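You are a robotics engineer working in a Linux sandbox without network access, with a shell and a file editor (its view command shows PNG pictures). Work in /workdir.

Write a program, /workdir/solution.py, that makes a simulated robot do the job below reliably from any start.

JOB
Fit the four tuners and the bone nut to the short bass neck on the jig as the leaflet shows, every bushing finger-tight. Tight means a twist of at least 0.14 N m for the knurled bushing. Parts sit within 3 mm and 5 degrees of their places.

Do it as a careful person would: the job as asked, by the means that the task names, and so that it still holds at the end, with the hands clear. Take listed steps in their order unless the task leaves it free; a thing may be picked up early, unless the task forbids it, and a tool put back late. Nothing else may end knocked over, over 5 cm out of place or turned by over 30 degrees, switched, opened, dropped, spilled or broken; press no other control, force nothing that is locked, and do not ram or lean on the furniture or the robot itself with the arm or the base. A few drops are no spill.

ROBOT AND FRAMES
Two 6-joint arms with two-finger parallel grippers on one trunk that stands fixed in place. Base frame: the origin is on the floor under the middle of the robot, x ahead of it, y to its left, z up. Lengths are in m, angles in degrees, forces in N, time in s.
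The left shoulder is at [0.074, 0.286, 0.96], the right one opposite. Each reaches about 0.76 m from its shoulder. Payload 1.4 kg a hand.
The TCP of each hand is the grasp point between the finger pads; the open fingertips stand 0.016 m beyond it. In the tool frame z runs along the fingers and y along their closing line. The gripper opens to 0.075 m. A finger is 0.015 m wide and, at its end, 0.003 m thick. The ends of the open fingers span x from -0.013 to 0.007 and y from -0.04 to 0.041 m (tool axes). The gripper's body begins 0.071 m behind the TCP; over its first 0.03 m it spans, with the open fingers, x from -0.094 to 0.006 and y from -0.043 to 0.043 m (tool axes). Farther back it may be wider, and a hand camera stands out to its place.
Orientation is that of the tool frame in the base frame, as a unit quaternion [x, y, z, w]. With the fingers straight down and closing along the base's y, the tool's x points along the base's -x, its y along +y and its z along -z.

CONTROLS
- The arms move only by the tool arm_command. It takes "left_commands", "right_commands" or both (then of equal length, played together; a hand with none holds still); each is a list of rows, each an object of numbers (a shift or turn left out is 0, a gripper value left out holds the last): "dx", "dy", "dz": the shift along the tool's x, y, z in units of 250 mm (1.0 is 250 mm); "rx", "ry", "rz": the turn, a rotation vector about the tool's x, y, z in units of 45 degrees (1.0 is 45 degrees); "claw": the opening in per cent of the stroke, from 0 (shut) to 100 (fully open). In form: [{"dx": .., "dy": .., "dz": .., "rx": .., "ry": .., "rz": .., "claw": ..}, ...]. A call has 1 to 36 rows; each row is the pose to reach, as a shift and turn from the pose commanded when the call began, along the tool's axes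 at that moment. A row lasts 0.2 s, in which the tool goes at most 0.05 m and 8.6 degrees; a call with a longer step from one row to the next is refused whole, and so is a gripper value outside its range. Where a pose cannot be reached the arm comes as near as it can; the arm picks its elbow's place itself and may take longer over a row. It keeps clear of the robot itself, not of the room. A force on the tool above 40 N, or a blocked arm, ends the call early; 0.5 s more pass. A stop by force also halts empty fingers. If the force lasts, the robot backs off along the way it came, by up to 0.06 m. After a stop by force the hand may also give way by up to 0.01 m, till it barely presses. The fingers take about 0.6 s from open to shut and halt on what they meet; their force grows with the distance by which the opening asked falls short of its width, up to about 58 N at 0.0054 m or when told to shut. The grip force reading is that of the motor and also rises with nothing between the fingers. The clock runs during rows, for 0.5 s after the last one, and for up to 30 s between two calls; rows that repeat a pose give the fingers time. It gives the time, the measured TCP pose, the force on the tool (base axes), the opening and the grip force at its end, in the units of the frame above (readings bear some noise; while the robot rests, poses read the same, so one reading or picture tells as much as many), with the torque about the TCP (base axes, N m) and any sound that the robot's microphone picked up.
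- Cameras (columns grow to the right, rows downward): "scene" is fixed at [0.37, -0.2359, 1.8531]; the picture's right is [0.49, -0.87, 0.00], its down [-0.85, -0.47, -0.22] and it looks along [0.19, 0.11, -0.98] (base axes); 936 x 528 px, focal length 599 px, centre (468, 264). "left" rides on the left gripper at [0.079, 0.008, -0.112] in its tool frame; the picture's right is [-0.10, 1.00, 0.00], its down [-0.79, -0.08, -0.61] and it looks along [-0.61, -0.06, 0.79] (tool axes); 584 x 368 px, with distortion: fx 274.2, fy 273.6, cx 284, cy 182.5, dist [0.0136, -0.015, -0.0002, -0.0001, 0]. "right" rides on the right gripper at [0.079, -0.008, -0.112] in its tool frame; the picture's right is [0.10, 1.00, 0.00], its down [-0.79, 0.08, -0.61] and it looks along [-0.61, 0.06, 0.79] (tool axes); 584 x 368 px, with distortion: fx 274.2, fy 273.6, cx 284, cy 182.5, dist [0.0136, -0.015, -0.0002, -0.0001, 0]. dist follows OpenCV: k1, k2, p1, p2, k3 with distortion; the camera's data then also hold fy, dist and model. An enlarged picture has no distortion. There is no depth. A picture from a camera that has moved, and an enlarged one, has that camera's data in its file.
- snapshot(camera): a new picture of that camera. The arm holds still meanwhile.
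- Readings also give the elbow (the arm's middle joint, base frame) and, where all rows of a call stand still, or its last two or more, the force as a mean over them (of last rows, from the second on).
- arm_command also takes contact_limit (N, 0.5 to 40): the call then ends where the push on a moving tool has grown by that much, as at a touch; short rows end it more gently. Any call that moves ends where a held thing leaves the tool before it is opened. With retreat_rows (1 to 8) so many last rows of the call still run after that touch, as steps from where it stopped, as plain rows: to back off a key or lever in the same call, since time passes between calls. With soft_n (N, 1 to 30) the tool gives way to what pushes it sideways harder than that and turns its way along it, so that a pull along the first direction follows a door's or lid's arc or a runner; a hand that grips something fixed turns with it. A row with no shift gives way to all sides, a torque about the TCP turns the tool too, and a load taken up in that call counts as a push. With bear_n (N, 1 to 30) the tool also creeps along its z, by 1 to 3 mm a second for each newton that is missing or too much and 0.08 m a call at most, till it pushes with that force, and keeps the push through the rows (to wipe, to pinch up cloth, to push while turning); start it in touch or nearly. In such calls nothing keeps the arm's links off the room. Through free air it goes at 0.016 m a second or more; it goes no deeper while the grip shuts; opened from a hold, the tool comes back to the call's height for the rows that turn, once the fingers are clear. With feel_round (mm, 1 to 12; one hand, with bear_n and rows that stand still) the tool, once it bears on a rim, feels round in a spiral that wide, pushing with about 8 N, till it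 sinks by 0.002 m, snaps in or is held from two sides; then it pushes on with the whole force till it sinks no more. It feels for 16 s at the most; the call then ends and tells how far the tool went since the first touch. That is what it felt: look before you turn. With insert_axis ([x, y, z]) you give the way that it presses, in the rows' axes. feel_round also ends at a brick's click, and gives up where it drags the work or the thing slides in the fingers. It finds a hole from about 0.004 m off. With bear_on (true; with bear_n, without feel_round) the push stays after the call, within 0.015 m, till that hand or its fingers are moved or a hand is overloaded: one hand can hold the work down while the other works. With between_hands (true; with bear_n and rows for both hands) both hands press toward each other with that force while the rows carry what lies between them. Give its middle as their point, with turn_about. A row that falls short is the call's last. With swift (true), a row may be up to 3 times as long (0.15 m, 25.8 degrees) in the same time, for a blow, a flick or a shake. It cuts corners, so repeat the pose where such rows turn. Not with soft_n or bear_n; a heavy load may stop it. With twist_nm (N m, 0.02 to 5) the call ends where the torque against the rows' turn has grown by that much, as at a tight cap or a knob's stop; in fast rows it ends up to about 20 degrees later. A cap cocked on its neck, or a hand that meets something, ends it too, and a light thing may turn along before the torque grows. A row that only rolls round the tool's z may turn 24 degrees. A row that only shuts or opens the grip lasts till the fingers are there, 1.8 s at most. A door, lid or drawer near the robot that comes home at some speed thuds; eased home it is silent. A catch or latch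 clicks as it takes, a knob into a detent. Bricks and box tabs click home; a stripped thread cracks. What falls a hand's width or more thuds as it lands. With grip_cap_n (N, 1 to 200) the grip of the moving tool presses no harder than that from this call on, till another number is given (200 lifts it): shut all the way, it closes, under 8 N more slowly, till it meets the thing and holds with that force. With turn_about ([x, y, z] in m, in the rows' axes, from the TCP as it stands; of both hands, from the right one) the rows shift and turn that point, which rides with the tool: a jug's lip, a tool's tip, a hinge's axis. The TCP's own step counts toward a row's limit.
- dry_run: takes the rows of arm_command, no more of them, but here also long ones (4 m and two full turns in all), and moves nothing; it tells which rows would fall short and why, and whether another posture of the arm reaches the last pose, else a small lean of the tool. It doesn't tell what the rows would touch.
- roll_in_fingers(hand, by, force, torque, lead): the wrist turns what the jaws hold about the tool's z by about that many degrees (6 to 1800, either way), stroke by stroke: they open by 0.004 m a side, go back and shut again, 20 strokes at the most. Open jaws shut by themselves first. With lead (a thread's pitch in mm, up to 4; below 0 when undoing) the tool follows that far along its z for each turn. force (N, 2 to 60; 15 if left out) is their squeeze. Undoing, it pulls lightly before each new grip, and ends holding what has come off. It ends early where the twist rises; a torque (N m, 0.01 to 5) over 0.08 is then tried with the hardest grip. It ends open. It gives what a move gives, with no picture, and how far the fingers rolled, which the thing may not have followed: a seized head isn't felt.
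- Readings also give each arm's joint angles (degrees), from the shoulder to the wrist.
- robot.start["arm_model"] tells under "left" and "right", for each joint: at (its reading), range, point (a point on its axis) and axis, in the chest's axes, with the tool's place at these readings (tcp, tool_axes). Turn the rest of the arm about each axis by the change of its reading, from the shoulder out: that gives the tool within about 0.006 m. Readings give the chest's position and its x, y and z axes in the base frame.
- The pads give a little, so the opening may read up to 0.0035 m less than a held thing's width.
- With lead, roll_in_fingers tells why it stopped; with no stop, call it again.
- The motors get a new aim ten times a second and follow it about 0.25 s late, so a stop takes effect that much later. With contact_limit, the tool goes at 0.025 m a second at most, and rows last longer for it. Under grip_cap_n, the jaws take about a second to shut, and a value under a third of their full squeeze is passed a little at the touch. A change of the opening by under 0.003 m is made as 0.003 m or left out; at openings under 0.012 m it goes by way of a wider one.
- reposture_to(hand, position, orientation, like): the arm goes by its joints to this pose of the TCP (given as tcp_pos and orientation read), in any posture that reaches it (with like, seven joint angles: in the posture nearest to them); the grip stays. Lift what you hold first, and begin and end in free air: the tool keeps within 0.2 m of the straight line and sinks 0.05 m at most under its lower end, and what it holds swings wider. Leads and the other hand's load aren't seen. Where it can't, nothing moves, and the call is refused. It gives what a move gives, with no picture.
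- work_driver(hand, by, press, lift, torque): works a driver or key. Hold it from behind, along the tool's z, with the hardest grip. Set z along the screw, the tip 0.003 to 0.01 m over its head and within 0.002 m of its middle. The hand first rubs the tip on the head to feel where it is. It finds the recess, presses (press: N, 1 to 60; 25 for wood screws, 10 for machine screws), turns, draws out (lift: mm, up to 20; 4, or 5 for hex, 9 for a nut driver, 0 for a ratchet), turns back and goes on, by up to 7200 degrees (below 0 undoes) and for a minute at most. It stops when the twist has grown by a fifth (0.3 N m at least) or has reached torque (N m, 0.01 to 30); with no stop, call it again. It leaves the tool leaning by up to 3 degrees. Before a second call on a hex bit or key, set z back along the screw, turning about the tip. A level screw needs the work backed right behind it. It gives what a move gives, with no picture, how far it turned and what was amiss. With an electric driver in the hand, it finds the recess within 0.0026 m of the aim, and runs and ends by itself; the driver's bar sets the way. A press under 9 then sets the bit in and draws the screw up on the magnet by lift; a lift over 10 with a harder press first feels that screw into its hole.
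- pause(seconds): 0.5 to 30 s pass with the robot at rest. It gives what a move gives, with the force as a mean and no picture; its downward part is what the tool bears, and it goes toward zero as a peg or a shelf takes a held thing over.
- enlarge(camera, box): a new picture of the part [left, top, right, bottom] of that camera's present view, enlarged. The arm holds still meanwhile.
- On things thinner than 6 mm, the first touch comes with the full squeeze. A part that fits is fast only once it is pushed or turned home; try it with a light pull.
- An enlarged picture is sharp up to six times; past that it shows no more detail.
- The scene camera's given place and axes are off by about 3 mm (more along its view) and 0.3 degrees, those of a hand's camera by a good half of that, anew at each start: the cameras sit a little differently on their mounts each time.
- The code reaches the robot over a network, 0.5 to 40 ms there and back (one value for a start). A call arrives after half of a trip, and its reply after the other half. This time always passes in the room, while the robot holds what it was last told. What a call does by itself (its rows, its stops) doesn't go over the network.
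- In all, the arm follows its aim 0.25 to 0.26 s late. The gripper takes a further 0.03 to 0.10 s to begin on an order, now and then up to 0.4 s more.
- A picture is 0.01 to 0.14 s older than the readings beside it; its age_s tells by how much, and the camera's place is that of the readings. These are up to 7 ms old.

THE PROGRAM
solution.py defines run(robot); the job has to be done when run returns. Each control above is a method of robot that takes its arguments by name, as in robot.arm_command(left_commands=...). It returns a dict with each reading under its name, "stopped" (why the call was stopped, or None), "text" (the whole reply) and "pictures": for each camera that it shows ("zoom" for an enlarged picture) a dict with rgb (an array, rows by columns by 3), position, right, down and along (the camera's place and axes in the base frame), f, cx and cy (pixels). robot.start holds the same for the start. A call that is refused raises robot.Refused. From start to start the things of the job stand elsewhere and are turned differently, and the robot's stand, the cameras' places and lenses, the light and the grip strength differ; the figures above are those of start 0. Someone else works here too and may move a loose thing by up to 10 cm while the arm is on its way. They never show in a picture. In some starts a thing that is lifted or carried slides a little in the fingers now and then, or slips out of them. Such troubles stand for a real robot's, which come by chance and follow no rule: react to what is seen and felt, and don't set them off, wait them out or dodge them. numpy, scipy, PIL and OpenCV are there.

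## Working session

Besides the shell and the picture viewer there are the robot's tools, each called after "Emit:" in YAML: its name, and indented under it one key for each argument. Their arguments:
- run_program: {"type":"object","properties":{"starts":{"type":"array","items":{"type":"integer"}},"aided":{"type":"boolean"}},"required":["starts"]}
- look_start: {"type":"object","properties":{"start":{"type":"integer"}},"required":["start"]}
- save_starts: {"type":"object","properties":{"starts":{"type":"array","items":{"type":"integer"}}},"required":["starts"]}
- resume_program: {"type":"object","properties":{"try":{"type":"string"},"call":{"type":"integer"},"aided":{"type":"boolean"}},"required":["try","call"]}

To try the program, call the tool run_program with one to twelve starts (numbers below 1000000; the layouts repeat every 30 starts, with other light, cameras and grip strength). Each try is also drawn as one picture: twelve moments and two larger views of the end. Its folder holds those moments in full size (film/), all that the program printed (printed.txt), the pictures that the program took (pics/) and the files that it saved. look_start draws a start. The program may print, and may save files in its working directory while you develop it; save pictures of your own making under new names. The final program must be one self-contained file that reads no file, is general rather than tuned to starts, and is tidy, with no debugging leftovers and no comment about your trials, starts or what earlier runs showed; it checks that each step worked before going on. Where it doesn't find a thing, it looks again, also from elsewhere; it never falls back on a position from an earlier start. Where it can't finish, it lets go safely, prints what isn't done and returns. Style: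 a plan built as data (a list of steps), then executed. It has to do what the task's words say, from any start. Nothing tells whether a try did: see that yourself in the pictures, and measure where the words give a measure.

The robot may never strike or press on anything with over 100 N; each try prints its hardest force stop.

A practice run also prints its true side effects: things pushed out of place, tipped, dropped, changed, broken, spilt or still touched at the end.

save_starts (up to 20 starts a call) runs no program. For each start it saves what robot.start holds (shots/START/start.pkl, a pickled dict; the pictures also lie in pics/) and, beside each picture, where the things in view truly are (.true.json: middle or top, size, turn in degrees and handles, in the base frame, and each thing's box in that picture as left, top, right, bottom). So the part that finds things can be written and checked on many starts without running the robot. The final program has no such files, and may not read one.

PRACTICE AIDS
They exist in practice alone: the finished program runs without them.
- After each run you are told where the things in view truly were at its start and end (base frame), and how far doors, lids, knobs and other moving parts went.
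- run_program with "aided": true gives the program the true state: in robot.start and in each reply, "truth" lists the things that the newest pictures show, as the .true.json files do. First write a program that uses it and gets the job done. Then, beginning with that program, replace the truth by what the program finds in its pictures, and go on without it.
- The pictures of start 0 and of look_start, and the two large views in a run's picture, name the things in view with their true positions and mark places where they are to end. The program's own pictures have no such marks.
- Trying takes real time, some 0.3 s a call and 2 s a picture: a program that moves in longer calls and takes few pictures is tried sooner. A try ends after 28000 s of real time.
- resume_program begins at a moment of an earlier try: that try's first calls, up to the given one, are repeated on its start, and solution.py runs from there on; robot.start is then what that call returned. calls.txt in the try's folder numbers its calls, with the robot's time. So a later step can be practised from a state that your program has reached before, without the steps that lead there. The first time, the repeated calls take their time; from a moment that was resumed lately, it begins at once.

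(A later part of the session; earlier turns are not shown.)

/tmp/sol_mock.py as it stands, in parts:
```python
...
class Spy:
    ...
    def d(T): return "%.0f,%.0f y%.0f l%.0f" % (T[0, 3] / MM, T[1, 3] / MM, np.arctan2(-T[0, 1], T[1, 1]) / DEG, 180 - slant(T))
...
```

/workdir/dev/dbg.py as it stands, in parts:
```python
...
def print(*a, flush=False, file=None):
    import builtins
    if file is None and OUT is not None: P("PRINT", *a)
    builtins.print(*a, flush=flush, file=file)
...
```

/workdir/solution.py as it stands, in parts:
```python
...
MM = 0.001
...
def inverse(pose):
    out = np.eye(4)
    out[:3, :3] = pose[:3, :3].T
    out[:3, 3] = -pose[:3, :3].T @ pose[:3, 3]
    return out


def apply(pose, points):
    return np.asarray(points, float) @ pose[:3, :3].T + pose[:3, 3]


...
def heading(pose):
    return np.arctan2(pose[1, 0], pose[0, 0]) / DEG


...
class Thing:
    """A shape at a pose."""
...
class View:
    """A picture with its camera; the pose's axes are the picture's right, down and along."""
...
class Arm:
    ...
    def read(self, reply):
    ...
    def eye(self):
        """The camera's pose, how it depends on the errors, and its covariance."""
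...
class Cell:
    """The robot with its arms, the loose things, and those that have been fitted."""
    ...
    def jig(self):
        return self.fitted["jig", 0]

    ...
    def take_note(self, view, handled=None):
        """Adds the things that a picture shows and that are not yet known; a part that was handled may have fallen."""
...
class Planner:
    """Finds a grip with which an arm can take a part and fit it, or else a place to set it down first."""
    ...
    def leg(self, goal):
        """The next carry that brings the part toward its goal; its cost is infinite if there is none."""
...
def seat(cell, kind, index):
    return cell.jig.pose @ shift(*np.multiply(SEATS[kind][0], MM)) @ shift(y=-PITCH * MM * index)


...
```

```bash
cd /workdir; cat src/10_shapes.py; cat dev/dbg.py; cat dev/mock.py
```

```text
# ---------------------------------------------------------------- shapes (in mm)

WALL, WOOD, CHERRY, CORK = (150, 135, 105), (175, 143, 97), (170, 110, 60), (160, 110, 62)
MAPLE, ROSEWOOD, WALNUT = (212, 160, 66), (62, 50, 50), (95, 62, 48)
BLACK, GRAPHITE, SLATE, SHADOW = (28, 28, 28), (35, 35, 35), (55, 58, 60), (55, 35, 18)
BONE, BRASS, BRONZE = (240, 235, 212), (235, 190, 50), (150, 95, 20)
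STEEL, SHINE, MIRROR = (185, 178, 162), (225, 222, 212), None


class Solid:
    """A convex piece of a thing: its face planes, its edges, points on its skin and its colour.

    traced tells which edges are looked for in pictures: "all", "upper" or "none".
    """

    def __init__(self, corners, colour, traced="all"):
        corners = np.asarray(corners, float) * MM
        hull = ConvexHull(corners)
        self.planes, face = np.unique(np.round(hull.equations, 7), axis=0, return_inverse=True)
        self.corners, self.colour = corners[hull.vertices], colour
        self.triangles = corners[hull.simplices]
        ends, faces = [], []
        for i, simplex in enumerate(hull.simplices):
            for k, j in enumerate(hull.neighbors[i]):
                underneath = min(self.planes[face[i], 2], self.planes[face[j], 2]) < -0.9
                wanted = traced == "all" or (traced == "upper" and not underneath)
                if i < j and face[i] != face[j] and wanted:
                    a, b = corners[np.delete(simplex, k)]
                    cuts = np.linspace(a, b, int(np.linalg.norm(b - a) / 0.02) + 2)
                    ends += zip(cuts, cuts[1:])
                    faces += [(face[i], face[j])] * (len(cuts) - 1)
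        self.ends, self.faces = np.reshape(ends, (-1, 2, 3)), np.array(faces, int).reshape(-1, 2)
        normals = self.planes[self.faces, :3]
        self.sharp = (normals[:, 0] * normals[:, 1]).sum(1) < 0.5

    @functools.lru_cache(None)
    def skin(self, spacing):
        points = [self.corners]
        for triangle in self.triangles:
            tip = np.linalg.norm(np.roll(triangle, 1, 0) - np.roll(triangle, -1, 0), axis=1).argmin()
            a, b, c = np.roll(triangle, -tip, 0)
            length = max(np.linalg.norm(b - a), np.linalg.norm(c - a))
            for share in np.linspace(0, 1, int(length / spacing) + 2)[1:]:
                count = int(share * np.linalg.norm(c - b) / spacing) + 2
                points.append(np.linspace(a + share * (b - a), a + share * (c - a), count))
        points = np.concatenate(points)
        return points[np.unique(np.round(points / (0.7 * spacing)), axis=0, return_index=True)[1]]


def prism(outline, low, high, colour, traced="all"):
    return Solid([(x, y, z) for x, y in outline for z in (low, high)], colour, traced)


def box(xs, ys, zs, colour, traced="all"):
    return Solid(list(itertools.product(xs, ys, zs)), colour, traced)


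def lathe(profile, colour, x=0.0, y=0.0, sides=24, traced="all"):
    """A round piece with an upright axis, from (diameter, height) pairs."""
    angles = np.arange(sides) * 2 * np.pi / sides
    return Solid([(x + d / 2 * np.cos(a), y + d / 2 * np.sin(a), z)
                  for d, z in profile for a in angles], colour, traced)


def spot(diameter, z, colour, x=0.0, y=0.0, sides=24):
    return lathe([(diameter, z), (diameter, z + 0.06)], colour, x, y, sides)


PITCH = 45.0
BOARD, RIM, CORK_TOP = 18.0, 25.0, 24.0
CASE, THREAD_TOP, POST_TOP = 14.0, 38.0, 52.0
HEAD_BACK, HEAD_FACE, SLOT_FLOOR, FRETBOARD = 8.0, 22.0, 24.0, 29.0
NECK_AXIS, SLOT, NECK_END = -12.0, -180.0, -554.5
RIDGE, SEAT_PITCH, WASHER_THICK, BUSHING_HIGH, NUT_HIGH = 15.0, 48.0, 2.0, 9.0, 10.5


def half_width(y):
    return 19.0 + 9.0 * (y - SLOT) / (NECK_END - SLOT)


def jig_shape():
    """The origin is on the bench under the first pocket; the pockets follow along -y."""
    solids = [box((-52.2, 62.6), (40.0, -569.2), (0, BOARD), CHERRY),
              box((-47.0, 23.0), (-490.0, -549.5), (BOARD, CORK_TOP), CORK)]
    for x, y in itertools.product((-40.7, 50.6), (28.1, -560.3)):
        solids.append(lathe([(7.4, BOARD), (4.4, BOARD + 1.5)], STEEL, x, y, 12))
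    for y in -PITCH * np.arange(4):
        high = (BOARD, RIM)
        solids.append(box((-19.5, -16.0), (y - 17.4, y + 17.4), high, SLATE))
        for side in (-1, 1):
            solids.append(box((-19.5, 19.5), (y + side * 13.5, y + side * 17.4), high, SLATE))
            solids.append(box((16.0, 19.5), (y + side * 5.5, y + side * 17.4), high, SLATE))
    return solids


def neck_shape():
    """The origin is under the first hole, level with the back of the heel."""
    def strip(start, end):
        return [(NECK_AXIS + side * half_width(y), y) for y in (start, end) for side in (-1, 1)]

    head = [(17.8, 23.8), (13.8, 27.8), (-15.9, 27.8), (-46.0, -9.9), (-52.0, -124.8),
            (-31.0, -172.0), (7.0, -172.0), (17.8, -150.0)]
    back = [(NECK_AXIS + half_width(y) * np.cos(a), y, SLOT_FLOOR - 22 * np.sin(a))
            for y in (-172.0, -470.0) for a in np.linspace(0, np.pi, 9)]
    solids = [prism(head, HEAD_BACK, HEAD_FACE, MAPLE, "upper"),
              prism(strip(SLOT - 3, NECK_END), SLOT_FLOOR, FRETBOARD, ROSEWOOD),
              prism(strip(SLOT + 3, SLOT + 8), SLOT_FLOOR, FRETBOARD, ROSEWOOD),
              Solid(back, MAPLE, "none"),
              prism(strip(-470.0, NECK_END), 0, SLOT_FLOOR, MAPLE, "none")]
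    solids += [spot(13.0, HEAD_FACE, SHADOW, 0, -PITCH * i) for i in range(4)]
    frets = SLOT - 583.2 * (1 - 0.5 ** (np.arange(18) / 12))
    solids += [spot(5.5, FRETBOARD, BONE, NECK_AXIS, frets[i - 1:i + 1].mean(), 12)
               for i in (3, 5, 7, 9, 12, 15, 17)]
    return solids


def tuner_shape(dull, key_colour):
    """The origin is under the post; the key points along x.  The lid shines, but for a dull margin."""
    def rounded(*corners):
        return [(sx * (15.0 - a), sy * (12.9 - b), z) for sx in (-1, 1) for sy in (-1, 1) for a, b, z in corners]

    key = [(x, side * y) for x, y in ((30.6, 5.9), (44.3, 14.7), (55.0, 9.8)) for side in (-1, 1)]
    return [Solid(rounded((2, 2, 0), (0, 2, 2), (2, 0, 2), (0, 2, CASE - 1.3), (2, 0, CASE - 1.3)), MIRROR),
            Solid(rounded((dull, 2, CASE - 1.3), (2, dull, CASE - 1.3), (2, 2, CASE)), SHINE),
            Solid(rounded(*[(a, b, CASE - z) for a, b in ((-0.05, 2), (2, -0.05)) for z in (1.3, 3.5)]), STEEL, "none"),
            prism(key, 8.2, 11.7, key_colour, "upper"), box((15, 31), (-2.2, 2.2), (7.8, 12), STEEL, "none"),
            lathe([(11.8, CASE), (11.8, THREAD_TOP - 1.5), (9, THREAD_TOP)], MIRROR),
            lathe([(9, THREAD_TOP), (9, POST_TOP - 2.5), (6.2, POST_TOP)], MIRROR),
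            spot(6.2, POST_TOP, STEEL, sides=16)]


def rest_shape():
    """The origin is on the bench under the first washer; the others follow along -y."""
    return [box((-21.8, 21.8), (24.5, -224.5), (0, 6), WALNUT),
            box((-3, 3), (21, -165), (6, RIDGE), WALNUT, "none"),
            box((-7, 7), (-186, -210), (6, 11), WALNUT, "none")]


def surroundings_shape():
    """What the hands keep out of, in the jig's frame: the leaflet behind it and the next workplace."""
    return [box((85, 400), (-1500, 600), (0, 250), WALL, "none"),
            box((-160, 400), (-1500, -940), (0, 200), WALL, "none"),
            box((-178, -106), (-896, -824), (0, 26), WALL, "none"),
            lathe([(48, 0), (48, 105)], WALL, -142, -860, 12, "none")]


def ring_shape(outer, high, colour):
    return [lathe([(outer - 1.6, 0), (outer, 0.8), (outer, high - 0.6), (outer - 1, high - 0.1)], colour, sides=32)]


def finger_shape(side):
    """In tool axes, with the pad at y = 0; from its end back to the slide."""
    sections = [[(x, side * y, z) for x in (back, 6.0) for y in (0, thick)]
                for back, thick, z in ((-5.9, 2.9, 14.3), (-26.2, 7.5, -12.3), (-50.0, 26.1, -58.2))]
    return [Solid(sections[0] + sections[1], BLACK), Solid(sections[1] + sections[2], BLACK)]


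SHAPES = {
    "jig": jig_shape(),
    "neck": neck_shape(),
    "tuner": tuner_shape(0.1, STEEL),
    "tuner from above": tuner_shape(1.7, MIRROR),
    "rest": rest_shape(),
    "washer": ring_shape(24, WASHER_THICK, GRAPHITE) + [spot(13.3, WASHER_THICK, WALNUT)],
    "bushing": ring_shape(20.3, BUSHING_HIGH, BRONZE) + [spot(19.8, BUSHING_HIGH - 0.1, BRASS),
                                                         spot(13.6, BUSHING_HIGH, (85, 62, 35))],
    "nut": [box((-19, 19), (-2.4, 2.4), (0, NUT_HIGH), BONE)],
    "bench": [box((-500, 700), (-1500, 1500), (-30, 0), WOOD, "none")],
    "surroundings": surroundings_shape(),
    "finger+": finger_shape(1),
    "finger-": finger_shape(-1),
    "palm": [box((-94, 6), (-48, 48), (-101, -58), BLACK, "none"),
             box((-76, -12), (-32, 32), (-200, -101), BLACK, "none")],
    "camera": [box((62, 96), (-25, 25), (-132, -100), BLACK, "none"),
               box((-12, 70), (-6, 6), (-135, -112), BLACK, "none")],
}


def tip_over(name, down, height, shine=None):
    """Adds the shape of a part that lies with that direction down, and gives the pose of the part in it.

    The origin is under the part's axis at that height, and the top lies toward x.  Of a metal part,
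    only the face that is turned up shines.
    """
    solids, up = SHAPES[name.split()[0]], -np.array(down) / np.linalg.norm(down)
    across, pose = np.cross(up, (0, 0, 1)) / np.hypot(*up[:2]), np.eye(4)
    pose[:3, :3] = np.cross(across, up), across, up
    pose[:3, 3] = -pose[0, 2] * height * MM, 0, -min((solid.corners @ up).min() for solid in solids)
    pieces = [(solid, MIRROR if shine else solid.colour) for solid in solids if len(solid.ends)]
    pieces += [(box(*shine, (1, CASE - 1), SHINE), SHINE)] if shine else []
    SHAPES[name] = [Solid(apply(pose, solid.corners) / MM, colour) for solid, colour in pieces]
    return pose


LEFT_FACE, RIGHT_FACE, FRONT_FACE = ((-14, 14), (-13, -12)), ((-14, 14), (12, 13)), ((14.1, 15.1), (-12, 12))
TIPPED = {name: tip_over(name, *how) for name, *how in (
    ("tuner on its left", (-0.03, 0.97, 0.23), 31, LEFT_FACE),
    ("tuner on its right", (-0.03, -0.97, 0.23), 31, RIGHT_FACE),
    ("tuner flat on its left", (-0.02, 1, 0), 31, LEFT_FACE),
    ("tuner flat on its right", (-0.02, -1, 0), 31, RIGHT_FACE),
    ("tuner on its back", (-0.96, 0, 0.28), 31, FRONT_FACE),
    ("nut on its side", (0, 1, 0), NUT_HIGH / 2))}


class Thing:
    """A shape at a pose."""

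    def __init__(self, kind, pose):
        self.kind, self.pose, self.solids = kind, pose, SHAPES[kind]

    @property
    def place(self):
        return self.pose[:3, 3]

    def moved(self, move):
        return Thing(self.kind, move @ self.pose)

    def skin(self, spacing=0.004):
        return apply(self.pose, np.concatenate([solid.skin(spacing) for solid in self.solids]))


GROUND = Thing("bench", standing(0.6, 0))


def hand_parts(pose, width):
    return [Thing("finger+", pose @ shift(y=width / 2)), Thing("finger-", pose @ shift(y=-width / 2)),
            Thing("palm", pose)]


@functools.lru_cache(None)
def hand_skin(width):
    parts = hand_parts(np.eye(4), width) + [Thing("camera", np.eye(4))]
    return np.concatenate([part.skin(0.003 if "finger" in part.kind else 0.008) for part in parts])


class Relief:
    """How high the things stand over each square millimetre of the bench, with a margin round them."""

    CORNER, SIZE = np.array([0.0, -0.9]), np.array([1000, 1800])

    def __init__(self, things, margin):
        heights = np.zeros(self.SIZE, np.float32)
        solids = [apply(thing.pose, solid.corners) for thing in things for solid in thing.solids]
        for corners in sorted(solids, key=lambda corners: corners[:, 2].max()):
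            outline = cv2.convexHull(self.cells(corners)[:, ::-1].copy())
            cv2.fillConvexPoly(heights, outline, float(corners[:, 2].max() - BENCH))
        disc = cv2.getStructuringElement(cv2.MORPH_ELLIPSE, (2 * round(margin / MM) + 1,) * 2)
        self.heights = cv2.dilate(heights, disc)

    def cells(self, points):
        return np.clip(np.round((points[:, :2] - self.CORNER) / MM), 0, self.SIZE - 1).astype(np.int32)

    def under(self, points):
        return BENCH + self.heights[tuple(self.cells(points).T)].astype(float)

    def headroom(self, points):
        return (points[:, 2] - self.under(points)).min()

    def lay(self, thing):
        """The pose in which a thing with a flat base comes to rest at its place, level or leaning."""
        pose = standing(*thing.place[:2], heading(thing.pose))
        base = Thing(thing.kind, pose).skin(0.002)
        base = base[base[:, 2] < BENCH + MM]
        middle = np.r_[base[:, :2].mean(0), BENCH]
        props = np.c_[base[:, :2] - middle[:2], self.under(base) - BENCH]
        planes = ConvexHull(np.vstack([props, (0, 0, -1)])).equations
        plane = min(planes[planes[:, 2] > 0.01], key=lambda plane: -plane[3] / plane[2])
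        tilt = np.cross((0, 0, 1), plane[:3]) / np.sinc(np.arccos(min(plane[2], 1)) / np.pi)
        return motion(np.r_[0, 0, -plane[3] / plane[2], tilt], middle) @ pose


import pickle, time, copy, os, traceback
np.set_printoptions(linewidth=200, suppress=True, precision=1)
LOG = []
class Spy:
    def __init__(s, robot):
        s.r, s.n, s.t, s.truth, s.start, s.Refused, s.last = robot, 0, 0.0, None, robot.start, robot.Refused, robot.start
    def __getattr__(s, name):
        def call(**k):
            s.n += 1
            r = getattr(s.r, name)(**k)
            if "time_s" in r: s.t = r["time_s"]; s.last = r
            if r.get("truth"): s.truth = r["truth"]
            t = r.get("text", "")
            if r.get("stopped") or "sound" in t.lower() or "heard" in t.lower():
                P("  !", r.get("stopped"), [l for l in t.split("\n") if "sound" in l.lower() or "heard" in l.lower()])
            return r
        return call
SPY = None
def P(*a):
    print("[%d %.0fs]" % (SPY.n, SPY.t), *a, flush=True, file=OUT)
OUT = None
def six(g): return np.r_[g[:3] / MM, g[3:] / DEG]
def pack(view):
    return dict(jpg=cv2.imencode(".jpg", view.rgb, [1, 95])[1], pose=view.pose.copy(), focal=view.focal, centre=view.centre, bend=view.bend)
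def state(cell):
    ids = {id(t): k for k, t in cell.fitted.items()}
    return dict(scene_error=cell.scene_error.copy(), loose=[(t.kind, t.pose.copy()) for t in cell.loose], fitted={k: t.pose.copy() for k, t in cell.fitted.items()},
        arms=[dict({k: copy.deepcopy(v) for k, v in a.__dict__.items() if k not in ("robot", "held")}, held=a.held and a.held.kind) for a in cell.arms])
def restore(cell, st):
    cell.loose = [Thing(*t) for t in st["loose"]]; cell.scene_error = st.get("scene_error", np.eye(4))
    cell.fitted = {k: Thing(k[0], p) for k, p in st["fitted"].items()}
    for a, d in zip(cell.arms, st["arms"]):
        a.__dict__.update(copy.deepcopy(d)); a.adrift = d.get("adrift", False)
        if a.held: a.held = Thing(a.held, a.pose() @ a.grip)
def note(cell, tag, arm=None, view=None, **k):
    LOG.append(dict(tag=tag, n=SPY.n, t=SPY.t, arm=arm and arm.name, view=view and pack(view), state=state(cell), truth=SPY.truth, **k))
SENDS = []
def dump(): pickle.dump(LOG, open("log.pkl", "wb")); pickle.dump(SENDS, open("sends.pkl", "wb"))
_send = Arm.send
def send(self, aims, width=None, hold=2, pace=1.0, **k):
    import sys
    d = dict(n=SPY.n + 1, side=self.side, q0=self.q.copy(), r0=self.reading.copy(), aim0=self.aim.copy(), aims=np.array(aims), load=self.load, held=self.held and self.held.kind, by=[sys._getframe(i).f_code.co_name for i in (1, 2, 3)], bias=self.bias.copy(), pace=pace, hold=hold)
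    try: _send(self, aims, width, hold, pace, **k)
    except Halt:
        P("  HALT", SPY.last["text"].replace("\n", " | ")[:int(os.environ.get("HL", 260))]); raise
    SENDS.append(dict(d, q1=self.q.copy(), r1=self.reading.copy(), t=SPY.t, width=self.width, force=SPY.last[self.name + "_ft_force"], moment=SPY.last[self.name + "_moment"]))
Arm.send = send
def resume(robot, table):
    """table: [(run, call)]; picks the entry whose joint readings match the start."""
    cell = begin(robot)
    if os.getcwd().startswith("/tmp/mock"): return None
    import glob
    best = None
    for run, n in table:
        L = pickle.load(open(glob.glob("/workdir/runs/%s*/log.pkl" % run)[0], "rb")); e = [e for e in L if e["n"] == n][-1]
        d = max(np.abs(d["reading"] - a.reading).max() for d, a in zip(e["state"]["arms"], cell.arms)) + abs(e["t"] - robot.start["time_s"])
        if best is None or d < best[0]: best = d, run, n, e
    d, run, n, e = best
    restore(cell, e.get("after", e["state"])); SPY.n = n
    for a in cell.arms: a.read(robot.start)
    cell.scene = View(robot.snapshot(camera="scene")["pictures"]["scene"]); SPY.n += 1
    P("resumed", run, n, "off %.2f" % d); return cell
_look, _refit, _close_up, _settle, _learn = Cell.look, Cell.refit, Cell.close_up, Arm.settle, Arm.learn
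_Fit = Fit.__init__
LASTFIT = []
def fit_init(self, *a, **k):
    _Fit(self, *a, **k); LASTFIT[:] = [self]
Fit.__init__ = fit_init
def look(self, arm, *a, **k):
    before, t0, hv = arm.pose() , time.process_time(), self.hand_view
    seen = []
    self.hand_view = lambda arm: seen.append(hv(arm)) or seen[0]
    try:
        view = _look(self, arm, *a, **k)
    finally:
        del self.hand_view
        f = LASTFIT[0]
        P("look", arm.name[0], six(gap(arm.pose(), before)), "q %.2f n %d cpu %.1f" % (f.quality, f.count, time.process_time() - t0), "el %.0f/%.0f c %.0f" % (arm.reading[2], arm.q[2], (arm.errors[TOOL_SHIFT] - arm.offset_slope @ arm.errors[:6])[0] / MM))
        note(self, "look", arm, seen[0])
    return view
def refit(self, arm, views, things, *a, **k):
    thing = things[0]; before = thing.pose
    q = _refit(self, arm, views, things, *a, **k)
    P(" refit", thing.kind, six(gap(thing.pose, before)), "q %.2f n %d" % (q, LASTFIT[0].count), "at", (apply(inverse(self.jig.pose), thing.place)) / MM)
    if LOG and LOG[-1]["n"] == SPY.n: LOG[-1]["after"] = state(self)
    return q
def close_up(self, place):
    view = _close_up(self, place); note(self, "zoom", None, view); return view
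def settle(self, target, tolerance, point=PAD, hover=None, tries=TRIMS):
    m = self.miss(target, point, hover)[0]
    n = _settle(self, target, tolerance, point, hover, tries)
    P(" settle", six(m), *(("->", six(self.miss(target, point, hover)[0]), n, "steps", "FAILED" * (n == tries)) if n else ()))
    return n
Cell.look, Cell.refit, Cell.close_up, Arm.settle = look, refit, close_up, settle
def begin(robot):
    global SPY, OUT
    SPY = Spy(robot); OUT = None if os.getcwd().startswith("/tmp/mock") else open("log.txt", "w")
    return Cell(SPY)
_leg, _fingers, _press = Planner.leg, Arm.fingers, Arm.press
def leg(self, goal):
    t0 = time.process_time(); l = _leg(self, goal)
    if l.cost == np.inf: P("LEG none", self.part.kind, self.part.place, slant(self.part.pose)); return l
    def d(T): return "%.0f,%.0f y%.0f l%.0f" % (T[0, 3] / MM, T[1, 3] / MM, np.arctan2(-T[0, 1], T[1, 1]) / DEG, 180 - slant(T))
    P("LEG", self.part.kind, l.arm.name, d(self.part.pose @ l.grip), "->", d(l.goal @ l.grip), "w", l.hold.width, "tilt", l.tilt, "last" if l.last else "stage", "cost %.1f cpu %.1f" % (l.cost, time.process_time() - t0))
    return l
def fingers(self, width, *a, **k):
    self.mock_width = MOCKW[0]
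    _fingers(self, width, *a, **k); P(" fingers %.1f -> %.1f  %.0f N" % (width / MM, self.width / MM, SPY.last[self.name + "_grip_force"]))
def press(arm, *a, **k):
    b = arm.pose(); _press(arm, *a, **k); P(" press", six(gap(arm.pose(), b)), "of %.1f" % (a[0] / MM), "F", SPY.last[arm.name + "_ft_force"], "part", arm.held and (arm.held.place - [0, 0, BENCH]) / MM)
MOCKW = [0]
_take = take
def take(cell, part, leg):
    MOCKW[0] = leg.hold.width * MM
    return _take(cell, part, leg)
Planner.leg, Arm.fingers, Arm.press = leg, fingers, press

_neck_leg = neck_leg
def neck_leg(cell, neck, goal):
    t0 = time.process_time(); l = _neck_leg(cell, neck, goal); g = l.grip; MOCKW[0] = l.hold.width * MM
    P("LEG neck", l.arm.name, "y %.0f cant %.0f lean %.0f roll %d width %.1f cost %.1f cpu %.1f" % (apply(g, PAD)[1] / MM, np.arctan2(g[0, 2], -g[2, 2]) / DEG, np.arcsin(g[1, 2]) / DEG, l.tilt, l.hold.width, l.cost, time.process_time() - t0))
    return l
_inspect_neck = inspect_neck
def inspect_neck(cell, arm, *a):
    h = _inspect_neck(cell, arm, *a)
    seat = cell.jig.pose @ shift(z=CORK_TOP * MM) @ shift(*HEAD_MIDDLE)
    P("  head", six(gap(arm.held.pose @ shift(*HEAD_MIDDLE), seat)), "w %.1f" % (arm.width / MM), "F", SPY.last[arm.name + "_ft_force"], "lag", arm.aim - arm.reading)
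    return h

_stroke, _straddle, _back = Spanner.stroke, Spanner.straddle, Spanner.swing_back
def straddle(self):
    MOCKW[0] = self.arm.mock_width = 0.02
    g = self.grips
    P("SWEEP", self.arm.name, "lean %.0f yaw %.0f..%.0f" % (180 - slant(g[0]), *[np.arctan2(-T[0, 1], T[1, 1]) / DEG for T in (g[0], g[-1])]))
    _straddle(self)
def swing_back(self):
    n = SPY.n; _back(self); self.m0 = six(self.arm.miss(self.bushing.pose @ self.grips[0], PAD)[0])[:3], (SPY.n - n) // 2
def stroke(self, force, length=None):
    arm = self.arm
    r = _stroke(self, force, length)
    P("STROKE f%d" % force, "short" if length else "long", "w %.1f" % (arm.width / MM), "start", *self.m0, "trim", self.trim / MM, "end", six(arm.miss(self.bushing.pose @ self.grips[:length][-1], PAD)[0])[:3], "h %.1f" % (self.height / MM), "twist", r and "%.2f" % r)
    if os.getcwd().startswith("/tmp/mock") and force == 200 and self.height < 1e-4: return 0.3
    return r
Spanner.stroke, Spanner.straddle, Spanner.swing_back = stroke, straddle, swing_back
_carry_out, _survey, _run = carry_out, Cell.survey, run
def print(*a, flush=False, file=None):
    import builtins
    if file is None and OUT is not None: P("PRINT", *a)
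    builtins.print(*a, flush=flush, file=file)
def carry_out(cell, step):
    P("STEP", step.name); note(cell, "step", step=step.name)
    r = _carry_out(cell, step); dump(); return r
def survey(self, *a):
    try: _survey(self, *a)
    finally: P("SURVEY", collections.Counter(t.kind for t in self.loose).most_common())
Cell.survey = survey
_panorama = Cell.panorama
def panorama(self):
    v = _panorama(self); note(self, "panorama", None, v); return v
Cell.panorama = panorama
_cs, _acc = check_seat, accept
def check_seat(cell, kind, index):
    r = _cs(cell, kind, index); P("ABOVE", kind, r, "q %.2f n %d" % (LASTFIT[0].quality, LASTFIT[0].count)); return r
def accept(cell, part, index):
    g = six(gap(part.pose, seat(cell, part.kind, index))); r = _acc(cell, part, index); P(" accept", part.kind, g, r); return r
def run_from(cell, first=0, last=None, skip=()):
    try:
        left = list(itertools.dropwhile(lambda step: carry_out(cell, step), [s for s in PLAN[first:last] if s.action not in skip]))
        for arm in cell.arms:
            with contextlib.suppress(Setback, SPY.Refused): stand_down(cell, arm)
        P("LEFT", [s.name for s in left]); note(cell, "end")
    except Exception:
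        traceback.print_exc()
    dump()
def run(robot):
    run_from(begin(robot))
"""Kinematic mock: perfect looks, ideal friction. usage: mock.py start..."""
import sys,pickle,os,numpy as np,time
G={'__name__':'sol'};exec(compile(open(os.environ.get('SOL','/workdir/solution.py')).read(),'/workdir/solution.py','exec'),G)
globals().update({k:v for k,v in G.items() if not k.startswith('__')})
class Robot:
    Refused=RuntimeError
    def __init__(s,n):
        s.start=pickle.load(open(f'/workdir/shots/{n}/start.pkl','rb'));s.r=dict(s.start,stopped=None,text='');s.aim={};s.t=0;s.n=n
    def put(s,h,q):
        side=1 if h=='right' else -1
        s.r[h+'_joint angles']=np.insert(q,2,0);s.r[h+'_tcp_pos']=chain(side,q)[0][:3,3];s.r['time_s']=s.t
    def reposture_to(s,hand,like,**k):
        s.aim[hand]=np.delete(like,2);s.put(hand,s.aim[hand]);s.t+=2;return dict(s.r)
    def arm_command(s,**k):
        for h in('left','right'):
            rows=k.get(h+'_commands')
            if not rows: continue
            assert len(rows)<=36
            side=1 if h=='right' else -1;T0=chain(side,s.aim[h])[0];q=np.delete(s.r[h+'_joint angles'],2);A=[a for a in CELL[0].arms if a.name==h][0]
            prev=np.zeros(6)
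            for r in rows:
                cur=np.array([r[a] for a in('dx','dy','dz','rx','ry','rz')]);assert np.linalg.norm((cur-prev)[:3])*.25<.05;prev=cur
                T=T0@motion(np.array([r[a] for a in('dx','dy','dz','rx','ry','rz')])*np.repeat([.25,45*DEG],3),np.zeros(3))
                aim=s.aim[h]=joints_for(side,T);s.t+=.2
                for _ in range(2): q=np.clip(q,aim-A.lead(q,1),aim-A.lead(q,-1))
                if 'claw' in r: s.r[h+'_grip_width']=max(r['claw']*.00075,getattr(A,'mock_width',0))
            s.put(h,q)
        s.t+=.5;return dict(s.r)
    def pause(s,seconds): s.t+=seconds;return dict(s.r)
CELL=[]
_init=Cell.__init__
def init(s,r): CELL[:]=[s];_init(s,r)
Cell.__init__=init
def survey(self,*a):
    CELL[:]=[self]
    for a in self.arms: self.park(a)
    if self.fitted: return
    L=pickle.load(open(f'/workdir/dev/layouts.pkl','rb'))[self.robot.r.n if hasattr(self.robot.r,'n') else self.robot.n]
    self.loose=[Thing(*t) for t in L if t[0]!='jig'];self.fitted['jig',0]=[Thing(*t) for t in L if t[0]=='jig'][0]
def look(self,arm,*a,**k):
    if arm.mount is None: arm.errors[3]=float(os.environ.get('P','0').split(',')[-1 if arm.side>0 else 0]);arm.q=arm.reading+arm.nudge(arm.reading)
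    arm.mount=np.eye(4)
Cell.survey=survey;Cell.look=look;Cell.refit=lambda *a,**k:0.9;Cell.close_up=lambda *a:None;Spanner.look=lambda s:None;G["_cs"]=lambda c,k,i:G["accept"](c,[t for t in c.loose if t.kind==k][-1],i);G["LASTFIT"][:]=[type("F",(),dict(quality=1,count=1))]
G['_lag' if '_lag' in G else 'heel_lag']=lambda *a:0.004
if os.path.exists('/workdir/dev/mock_extra.py'): exec(open('/workdir/dev/mock_extra.py').read())
os.makedirs('/tmp/mock',exist_ok=True);os.chdir('/tmp/mock')
for n in sys.argv[1:]:
    t0=time.time();R=Robot(int(n));G['run'](R);print('mock',n,'sim %.0f s, cpu %.0f s'%(R.t,time.time()-t0))
```

```bash
cd /workdir; ls runs/050_start24 runs/050_start24/pics | tail -30; cat runs/050_start24/printed.txt | tail -22; cat dev/t131.py; cat src/20_vision.py
```

```text
944_right.json
944_right.png
952_right.json
952_right.png
962_left.json
962_left.png
965_left.json
965_left.png
970_left.json
970_left.png
973_left.json
973_left.png
975_left.json
975_left.png
977_left.json
977_left.png
981_left.json
981_left.png
983_left.json
983_left.png
987_left.json
987_left.png
989_left.json
989_left.png
993_left.json
993_left.png
996_left.json
996_left.png
999_left.json
999_left.png
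bushing 1 on its post: the bushing is not where it was
the nut in its slot: no arm can take the nut where it has to go
the nut in its slot: no arm can take the nut where it has to go
the nut in its slot: no arm can take the nut where it has to go
the nut in its slot: no arm can take the nut where it has to go
the nut in its slot: no arm can take the nut where it has to go
the nut in its slot: no arm can take the nut where it has to go
the nut in its slot: no arm can take the nut where it has to go
the nut in its slot: no arm can take the nut where it has to go
Not done: the nut in its slot; the neck still in line
import pickle,sys,glob,numpy as np,time
G={'__name__':'sol'};exec(compile(open('/workdir/solution.py').read(),'s','exec'),G);globals().update({k:v for k,v in G.items() if not k.startswith('__')})
class R: pass
r=R();r.start=pickle.load(open('/workdir/shots/0/start.pkl','rb'))
def unpack(p):
    v=View.__new__(View);v.rgb=cv2.imdecode(p['jpg'],1);v.size=np.array(v.rgb.shape[1::-1]);v.focal,v.centre,v.bend,v.pose,v.blurred=p['focal'],p['centre'],p['bend'],p['pose'],{};return v
for run in sys.argv[1:]:
    L=pickle.load(open(f'/workdir/runs/{run}/log.pkl','rb'))
    for e in [e for e in L if e['tag']=='panorama'][-1:]:
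        cell=Cell(r);restore(cell,e['state']);v=unpack(e['view']);cell.loose=[];t=time.process_time()
        cell.take_note(v,'tuner')
        print(run,e['n'],[k[0][0] for k in cell.fitted],[(t.kind,(t.place/MM).round().tolist(),round(heading(t.pose))) for t in cell.loose if 'tuner' in t.kind],'cpu %.0f'%(time.process_time()-t),flush=True)
# ---------------------------------------------------------------- laying shapes over pictures

class View:
    """A picture with its camera; the pose's axes are the picture's right, down and along."""

    def __init__(self, picture):
        self.rgb = np.ascontiguousarray(picture["rgb"], np.uint8)
        self.size = np.array(self.rgb.shape[1::-1])
        self.focal = np.array([picture["f"], picture.get("fy", picture["f"])], float)
        self.centre = np.array([picture["cx"], picture["cy"]], float)
        self.bend = np.asarray(picture.get("dist", (0, 0)), float)[:2]
        self.pose = np.eye(4)
        axes = np.stack([picture["right"], picture["down"], picture["along"]], 1)
        self.pose[:3, :3] = Rotation.from_matrix(axes).as_matrix()
        self.pose[:3, 3] = picture["position"]
        self.blurred = {}

    def swell(self, flat):
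        r2 = np.minimum((flat ** 2).sum(-1, keepdims=True), 2.0)
        return 1 + r2 * (self.bend[0] + r2 * self.bend[1])

    def depth(self, points):
        return (points - self.pose[:3, 3]) @ self.pose[:3, 2]

    def project(self, points):
        local = (np.asarray(points, float) - self.pose[:3, 3]) @ self.pose[:3, :3]
        flat = local[..., :2] / np.maximum(local[..., 2:], 1e-3)
        return flat * self.swell(flat) * self.focal + self.centre

    def rays(self, pixels):
        flat = (np.asarray(pixels, float) - self.centre) / self.focal
        flat = flat / self.swell(flat / self.swell(flat))
        return flat @ self.pose[:3, :2].T + self.pose[:3, 2]

    def shows(self, pixels, border=0):
        return ((pixels > border) & (pixels < self.size - border)).all(-1)

    def gain(self):
        """The factors that bring the bench top, which most of the work area shows, to its own colour."""
        level = np.stack(np.meshgrid(np.linspace(0.4, 0.8, 40), np.linspace(-0.5, 0.4, 80), BENCH), -1)
        pixels = self.project(level.reshape(-1, 3))
        seen = self.colours(pixels[None], 2.0)[0, self.shows(pixels)]
        return np.float32(WOOD) / np.median(seen, axis=0).clip(20) if len(seen) else 1.0

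    def colours(self, pixels, blur):
        if blur not in self.blurred:
            self.blurred[blur] = cv2.GaussianBlur(self.rgb, (0, 0), blur)
        return cv2.remap(self.blurred[blur], (pixels - 0.5).astype(np.float32), None,
                         cv2.INTER_LINEAR, borderMode=cv2.BORDER_REPLICATE).astype(np.float32)


def cast(view, things, pixels):
    """What each pixel should show: its depth, the solid's number and its colour (nan: a mirror)."""
    rays = view.rays(pixels)
    depth, owner = np.full(len(rays), 9.0), np.full(len(rays), -1)
    colour = np.tile(np.array(WALL, float), (len(rays), 1))
    number = -1
    for thing in things:
        eye, local = apply(inverse(thing.pose), view.pose[:3, 3]), rays @ thing.pose[:3, :3]
        for solid in thing.solids:
            number += 1
            corners = apply(thing.pose, solid.corners)
            ahead = view.depth(corners) > 0.01
            if not ahead.any():
                continue
            near = np.arange(len(rays))
            if ahead.all():
                outline = view.project(corners)
                near = near[((pixels > outline.min(0) - 2) & (pixels < outline.max(0) + 2)).all(1)]
            if not len(near):
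                continue
            slope = local[near] @ solid.planes[:, :3].T + 1e-12
            meets = -(solid.planes[:, :3] @ eye + solid.planes[:, 3]) / slope
            entries = np.where(slope < 0, meets, -9.0)
            face, entry = entries.argmax(1), entries.max(1)
            hit = (entry < np.where(slope > 0, meets, 9.0).min(1)) & (entry > 0) & (entry < depth[near])
            upward = solid.planes[face[hit], :3] @ thing.pose[2, :3]
            near = near[hit]
            depth[near], owner[near] = entry[hit], number
            shade = (0.65 + 0.35 * upward)[:, None]
            colour[near] = shade * solid.colour if solid.colour else np.nan
    return depth, owner, colour


class Edges:
    """Points on the visible edges of some things, with the change of colour expected at each."""

    def __init__(self, view, things, others, spacing=4.0):
        ends, owners, number = [np.zeros((0, 2, 3))], [np.zeros(0, int)], -1
        for thing in things:
            eye = apply(inverse(thing.pose), view.pose[:3, 3])
            for solid in thing.solids:
                number += 1
                if len(solid.ends):
                    front = (solid.planes[:, :3] @ eye + solid.planes[:, 3] > 0)[solid.faces].sum(1)
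                    seen = (front == 1) | ((front == 2) & solid.sharp)
                    ends.append(apply(thing.pose, solid.ends[seen]))
                    owners.append(np.full(seen.sum(), number))
        ends, owners = np.concatenate(ends), np.concatenate(owners)
        pixels = view.project(ends)
        keep = (view.depth(ends) > 0.02).all(1) & view.shows(pixels.mean(1), -0.3 * view.size[0])
        ends, owners, run = ends[keep], owners[keep], pixels[keep, 1] - pixels[keep, 0]
        lengths = np.linalg.norm(run, axis=1) + 1e-9
        marks = np.arange(spacing / 2, lengths.sum(), max(spacing, lengths.sum() / 2500))
        piece = np.searchsorted(lengths.cumsum(), marks)
        share = (lengths.cumsum()[piece] - marks) / lengths[piece]
        points = ends[piece, 1] + share[:, None] * (ends[piece, 0] - ends[piece, 1])
        normals = (run[piece] / lengths[piece, None])[:, ::-1] * [1, -1]
        pixels = view.project(points)
        sides = np.concatenate([pixels + 1.2 * normals, pixels - 1.2 * normals])
        depth, owner, colour = (np.array(np.split(a, 2)) for a in cast(view, things + others, sides))
        own, mirror = owner == owners[piece], np.isnan(colour[..., 0]).any(0)
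        hidden = (~own & (depth < view.depth(points) - 0.004 - 3 * view.depth(points) ** 2
                          / view.focal[0] / np.abs(view.pose[2, 3] - points[:, 2]).clip(0.02))).any(0)
        contrast = np.nan_to_num(colour[0] - colour[1])
        strength = np.linalg.norm(contrast, axis=1)
        keep = (view.shows(pixels, 4) & own.any(0) & ~hidden
                & np.where(mirror, ~np.isnan(colour[..., 0]).all(0), strength > 25))
        self.view, self.points, self.normals = view, points[keep], normals[keep]
        self.contrast, self.mirror = (contrast / (strength[:, None] + 1e-9))[keep], mirror[keep]

    def response(self, change):
        """How well changes of colour (edges by places by 3) match what is expected, 0 to 1."""
        signed = np.einsum("ijk,ik->ij", change, self.contrast)
        value = np.where(self.mirror[:, None], 0.7 * np.linalg.norm(change, axis=2), signed)
        return value.clip(0) / (np.abs(value) + 12)

    def scores(self, moves, blur):
        """The mean match of the edges after each of the moves."""
        scores = []
        for some in np.array_split(moves, len(moves) // 400 + 1):
            points = np.einsum("kab,ib->ika", some[:, :3, :3], self.points) + some[:, :3, 3]
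            pixels, step = self.view.project(points), blur * self.normals[:, None]
            change = self.view.colours(pixels + step, blur) - self.view.colours(pixels - step, blur)
            scores.append((self.response(0.5 * change) * self.view.shows(pixels)).mean(0))
        return np.concatenate(scores)

    def offsets(self, move, reach):
        """How far along its normal each edge is found, and how clearly."""
        steps = np.arange(-reach - 2, reach + 2.01, 0.5)
        pixels = self.view.project(apply(move, self.points))[:, None] + steps[:, None] * self.normals[:, None]
        along = 1.5 * self.normals[:, None, ::-1] * [1, -1]
        profile = sum(self.view.colours(pixels + k * along, 0.7) for k in (-1, 0, 1)) / 3
        match, steps = self.response((profile[:, 3:] - profile[:, :-3]) / 1.5), steps[:-3] + 0.75
        left, middle, right = match[:, :-2], match[:, 1:-1], match[:, 2:]
        peaks = np.where((middle >= left) & (middle > right), middle, 0)
        best = (peaks * np.exp(-0.5 * (steps[1:-1] / reach) ** 2)).argmax(1)
        a, b, c = (m[np.arange(len(best)), best] for m in (left, middle, right))
        found = steps[1:-1][best] + 0.25 * ((a - c) / np.minimum(a - 2 * b + c, -1e-6)).clip(-2, 2)
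        return found, (2.5 * peaks[np.arange(len(best)), best] - 0.25).clip(0, 1)

    def jacobian(self, move, pivot):
        points = apply(move, self.points)
        here = self.view.project(points)
        slope = np.stack([((self.view.project(points + 1e-5 * axis) - here) * self.normals).sum(1)
                          for axis in np.eye(3)], 1) / 1e-5
        return np.hstack([slope, np.cross(points - pivot, slope)])


class Fit:
    """The move that lays some things over pictures of them, and how well it does.

    sigma holds the move to what is likely; information is what the pictures tell about it,
    and quality the share of the expected edges that is seen.
    """

    def __init__(self, views, things, others, pivot, sigma, reaches=(6, 3, 1.5), start=None):
        self.move = np.eye(4) if start is None else start
        self.information, self.quality, self.count = np.zeros((6, 6)), 0.0, 0
        prior = np.diag(np.asarray(sigma) ** -2.0) if np.ndim(sigma) == 1 else np.linalg.inv(sigma)
        for reach in reaches:
            moved = [thing.moved(self.move) for thing in things]
            sets = [e for e in (Edges(view, moved, others) for view in views) if len(e.points)]
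            if not sets:
                return
            base = inverse(self.move)
            for _ in range(3):
                since, centre = self.move @ base, apply(self.move, pivot)
                found, clear = map(np.concatenate, zip(*(e.offsets(since, reach) for e in sets)))
                jacobian = np.concatenate([e.jacobian(since, centre) for e in sets])
                so_far, step = gap(self.move @ shift(*pivot), shift(*pivot)), np.zeros(6)
                for width in (reach, 0.6 * reach, 0.4 * reach + 0.2):
                    weight = clear / (1 + ((found - jacobian @ step) / width) ** 2) ** 2
                    self.information = jacobian.T @ (jacobian * weight[:, None]) / (2 + reach) ** 2
                    pull = jacobian.T @ (weight * found) / (2 + reach) ** 2
                    step = np.linalg.solve(self.information + prior, pull - prior @ so_far)
                self.move = motion(step, centre) @ self.move
        seen = clear * np.exp(-0.5 * ((found - jacobian @ step) / 1.2) ** 2)
        self.quality, self.count = seen.mean(), len(seen)


def best_fit(views, things, others, pivot, sigma, moves, blur=2.0, tries=3):
    """Tries the moves on the views and refines the best few that differ."""
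    counts = {view: len(Edges(view, things, others).points) for view in views}
    sets = [Edges(view, things, others, 4.0 * max(1, count / 250)) for view, count in counts.items() if count >= 10]
    if not sets:
        return Fit(views, things, others, pivot, sigma)
    scores, fits = sum(edges.scores(moves, blur) for edges in sets), []
    probes = sets[-1].points[::len(sets[-1].points) // 6 + 1]
    places = sets[-1].view.project(np.einsum("kab,ib->kia", moves[:, :3, :3], probes) + moves[:, None, :3, 3])
    for _ in range(tries):
        best = scores.argmax()
        if fits and scores[best] < 0.75 * top:
            break
        top = top if fits else scores[best]
        fits.append(Fit(views, things, others, pivot, sigma, (3 * blur, 2 * blur, 3, 1.5), moves[best]))
        scores[np.linalg.norm(places - places[best], axis=2).mean(1) < 3 * blur] = -1
    most = max(fit.count for fit in fits) + 1
    return max(fits, key=lambda fit: fit.quality * min(1, fit.count / most / 0.7))


def grid(pivot, axes, spans, steps):
    """Moves along and about the given axes: spans and steps hold three shifts and three turns."""
    ranges = [np.arange(-round(span / step), round(span / step) + 1) * step if span else [0.0]
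              for span, step in zip(spans, steps)]
    twists = np.stack(np.meshgrid(*ranges), -1).reshape(-1, 2, 3) @ axes.T
    return motion(twists.reshape(-1, 6), pivot)


def scatter(pivot, sigma, count=600):
    """Moves of a likely size, the first of them none at all."""
    sizes = np.linspace(0, 2, count)[:, None] ** 0.5
    return motion(np.random.default_rng(0).normal(size=(count, 6)) * sigma * sizes, pivot)


def slopes(picture, hue, low, high):
    """Which way a map grows in that hue between two levels, with strong edges counting alike."""
    grey = np.clip((picture @ np.float32(hue) - low) / (high - low), 0.1, 0.9).astype(np.float32)
    slope = np.stack(np.gradient(cv2.GaussianBlur(grey, (0, 0), 1.2)), -1)
    return slope / (np.linalg.norm(slope, axis=2, keepdims=True) + 0.15)


def likely_poses(view, model, top, yaws, region, ground, hue=None, step=0.0015):
    """Where and how turned a thing, lying as the model does on a ground of that colour, best matches the picture."""
    corners = apply(model.pose, np.concatenate([solid.corners for solid in model.solids]))
    radius = int(min(np.linalg.norm(corners[:, :2], axis=1).max(), 0.2) / step) + 4
    size = (np.subtract(region[1], region[0]) / step).astype(int) + 1
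    x, y = np.meshgrid(*(region[0][i] + step * np.arange(-radius, size[i] + radius) for i in (0, 1)),
                       indexing="ij")
    level = np.stack([x, y, np.full_like(x, model.place[2] + top * MM)], -1)
    shown = view.shows(view.project(level), 2) & (view.depth(level) > 0.02)
    eye = View({"rgb": np.zeros((2 * radius + 1,) * 2 + (3,)), "f": 5 / step, "cx": radius, "cy": radius,
                "position": (0, 0, level[0, 0, 2] + 5), "right": (0, 1, 0), "down": (1, 0, 0),
                "along": (0, 0, -1)})
    _, owner, drawn = cast(eye, [model], np.indices(eye.size).T.reshape(-1, 2))
    drawn = np.where(owner[:, None] < 0, ground, np.where(np.isnan(drawn), STEEL, drawn))
    hue = (drawn - ground).mean(0) if hue is None else hue
    drawn = drawn.reshape(eye.rgb.shape).astype(np.float32)
    low, high = np.dot(ground, hue), (drawn @ hue).max()
    field = slopes(view.colours(view.project(level), 0.7) * view.gain(), hue, low, high) * shown[..., None]
    best, best_yaw = np.full(size, -1.0), np.zeros(size)
    for yaw in yaws:
        spin = cv2.getRotationMatrix2D((radius, radius), float(yaw), 1)
        pattern = slopes(cv2.warpAffine(drawn, spin, drawn.shape[:2], borderValue=ground), hue, low, high)
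        score = cv2.matchTemplate(field, pattern, cv2.TM_CCORR) / (pattern ** 2).sum()
        best_yaw[score > best], best = yaw, np.maximum(score, best)
    peaks = np.argwhere((best >= cv2.dilate(best, np.ones((9, 9)))) & (best > 0.25))
    return [(shift(*(region[0] + step * peak)) @ turn("z", best_yaw[tuple(peak)]) @ model.pose,
             best[tuple(peak)]) for peak in peaks[np.argsort(-best[tuple(peaks.T)])]]
```

```bash
cd /workdir; ls runs/050_start24/pics | sort -n | grep -v json | awk 'NR<14 {print}' | tr '\n' ' '; echo; ls runs/050_start24/pics | sort -n | grep -v json | tail -40 | tr '\n' ' '; echo; tail -30 runs/050_start24/calls.txt | cut -c1-160; cat runs/050_start24/pics/$(ls runs/050_start24/pics | sort -n | grep json | tail -1); ls dev/*layout* ; grep -l layouts.pkl dev/*.py
```

```text
000_left.png 000_right.png 000_scene.png 006_scene.png 007_zoom.png 008_zoom.png 009_zoom.png 010_zoom.png 011_zoom.png 012_zoom.png 013_zoom.png 014_zoom.png 015_zoom.png 
1328_zoom.png 1329_zoom.png 1330_zoom.png 1331_zoom.png 1332_zoom.png 1333_zoom.png 1334_zoom.png 1335_zoom.png 1336_zoom.png 1337_zoom.png 1339_left.png 1341_left.png 1343_left.png 1345_left.png 1347_left.png 1349_left.png 1353_right.png 1355_right.png 1357_right.png 1359_right.png 1365_zoom.png 1366_zoom.png 1367_zoom.png 1368_zoom.png 1369_zoom.png 1370_zoom.png 1371_zoom.png 1372_zoom.png 1373_zoom.png 1374_zoom.png 1376_left.png 1378_left.png 1380_left.png 1382_left.png 1384_left.png 1386_left.png 1389_right.png 1391_right.png 1393_right.png 1395_right.png 
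1299 2784.7 s enlarge
1300 2784.7 s enlarge
1301 2784.7 s enlarge
1302 2784.7 s enlarge
1303 2793.8 s arm_command
1304 2793.8 s snapshot
1305 2797.3 s arm_command
1306 2797.3 s snapshot
1307 2801.3 s arm_command
1308 2801.3 s snapshot
1309 2804.8 s arm_command
1310 2804.8 s snapshot
1311 2808.4 s arm_command
1312 2808.4 s snapshot
1313 2812.0 s arm_command
1314 2812.0 s snapshot
1315 2818.2 s arm_command
1316 2823.3 s arm_command
1317 2823.3 s snapshot
1318 2827.1 s arm_command
1319 2827.1 s snapshot
1320 2831.0 s arm_command
1321 2831.0 s snapshot
1322 2834.7 s arm_command
1323 2834.7 s snapshot
1324 2836.5 s arm_command
1325 2837.8 s arm_command
1326 2839.3 s arm_command
1327 2840.9 s arm_command
1328 2845.8 s arm_command
{"position": [0.4134, -0.3335, 0.9868], "right": [-0.0605, 0.9981, -0.0145], "down": [0.6624, 0.051, 0.7474], "along": [0.7467, 0.0355, -0.6642], "f": 274.2, "cx": 284.0, "cy": 182.5, "fy": 273.6, "dist": [0.0136, -0.015, -0.0002, -0.0001, 0], "model": "radial", "age_s": 0.05}dev/layouts.pkl
dev/mklay.py
dev/mock.py
dev/t123.py
dev/t22.py
dev/t34.py
dev/t35.py
dev/t41.py
dev/t91.py
```

```bash
cd /workdir; cat dev/mklay.py; cat > dev/t140.py <<'EOF'
import pickle,sys,glob,json,numpy as np,time
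from PIL import Image
G={'__name__':'sol'};exec(compile(open('/workdir/solution.py').read(),'s','exec'),G);globals().update({k:v for k,v in G.items() if not k.startswith('__')})
class R: pass
r=R();r.start=pickle.load(open('/workdir/shots/24/start.pkl','rb'))
def load(run,n,kind='zoom'):
    p=f'/workdir/runs/{run}/pics/{n:03d}_{kind}';d=json.load(open(p+'.json'));d['rgb']=np.array(Image.open(p+'.png').convert('RGB'));return View(d)
def pano(run,n,err=np.eye(4)):
    tiles=[[load(run,n+3*i+j) for j in range(3)] for i in range(3)];v=tiles[0][0]
    v.rgb,v.size=np.vstack([np.hstack([t.rgb for t in row]) for row in tiles]),3*v.size;v.pose=err@v.pose;return v
def show(cell): print([(t.kind,(t.place/MM).round().tolist(),round(heading(t.pose))) for t in cell.loose],flush=True)
if __name__=='__main__':
    cell=Cell(r);v=pano('050_start24',7);cell.take_note(v);print(cell.jig.place,heading(cell.jig.pose));show(cell)
    v=pano('050_start24',1366,cell.scene_error);cv2.imwrite('/tmp/p24.png',cv2.resize(v.rgb[...,::-1],None,fx=.5,fy=.5,interpolation=cv2.INTER_AREA))
    cell.loose=[]
    for k in ('tuner','washer','bushing'):
        for i in range(4): cell.fitted[k,i]=Thing(k,seat(cell,k,i))
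    cell.fitted['neck',0]=Thing('neck',seat(cell,'neck',0))
    cell.take_note(v,'nut');show(cell)
    for t in cell.loose:
        if 'nut' in t.kind: print(apply(inverse(cell.jig.pose),t.place),Planner(cell,t).leg(seat(cell,'nut',0)))
EOF
python dev/t140.py
```

```text
from t15 import *
class R: start=pickle.load(open('../shots/0/start.pkl','rb'))
L={}
for s in range(20):
    st=pickle.load(open(f'../shots/{s}/start.pkl','rb'));f=f'../runs/009_start{s}/tiles.pkl'
    v=mosaic(pickle.load(open(f,'rb'))) if glob.glob(f) else View(st['pictures']['scene'])
    c=Cell(R);j=c.find(v,'jig',1);TR=from_truth(truth(s))
    if glob.glob(f):
        c.fitted['jig',0]=j[0];n=c.find(v,'neck',1)[0];off=[t for t in TR if t.kind=='neck'][0].place-n.place;j=[j[0].moved(shift(*off))]
    L[s]=[(t.kind,t.pose) for t in TR+j];print(s,len(L[s]),j and (j[0].place*1000).round(),j and round(heading(j[0].pose),1),end=' | ')
pickle.dump(L,open('layouts.pkl','wb'))
[0.71560679 0.26354121 0.74      ] -0.3847557080058109
[('neck', [614.0, 309.0, 740.0], -3), ('rest', [486.0, -10.0, 740.0], 0), ('tuner', [430.0, 310.0, 740.0], -29), ('tuner', [483.0, 91.0, 740.0], 69), ('tuner', [467.0, 378.0, 740.0], 1), ('tuner', [488.0, 194.0, 740.0], -169), ('bushing', [481.0, -402.0, 740.0], 0), ('bushing', [508.0, -289.0, 740.0], 0), ('bushing', [542.0, -453.0, 740.0], 0), ('bushing', [431.0, -155.0, 740.0], 0), ('washer', [486.0, -10.0, 755.0], 0), ('washer', [486.0, -58.0, 755.0], 0), ('washer', [486.0, -106.0, 755.0], 0), ('washer', [485.0, -154.0, 755.0], 0)]
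[('rest', [485.0, -10.0, 740.0], -1)]
```

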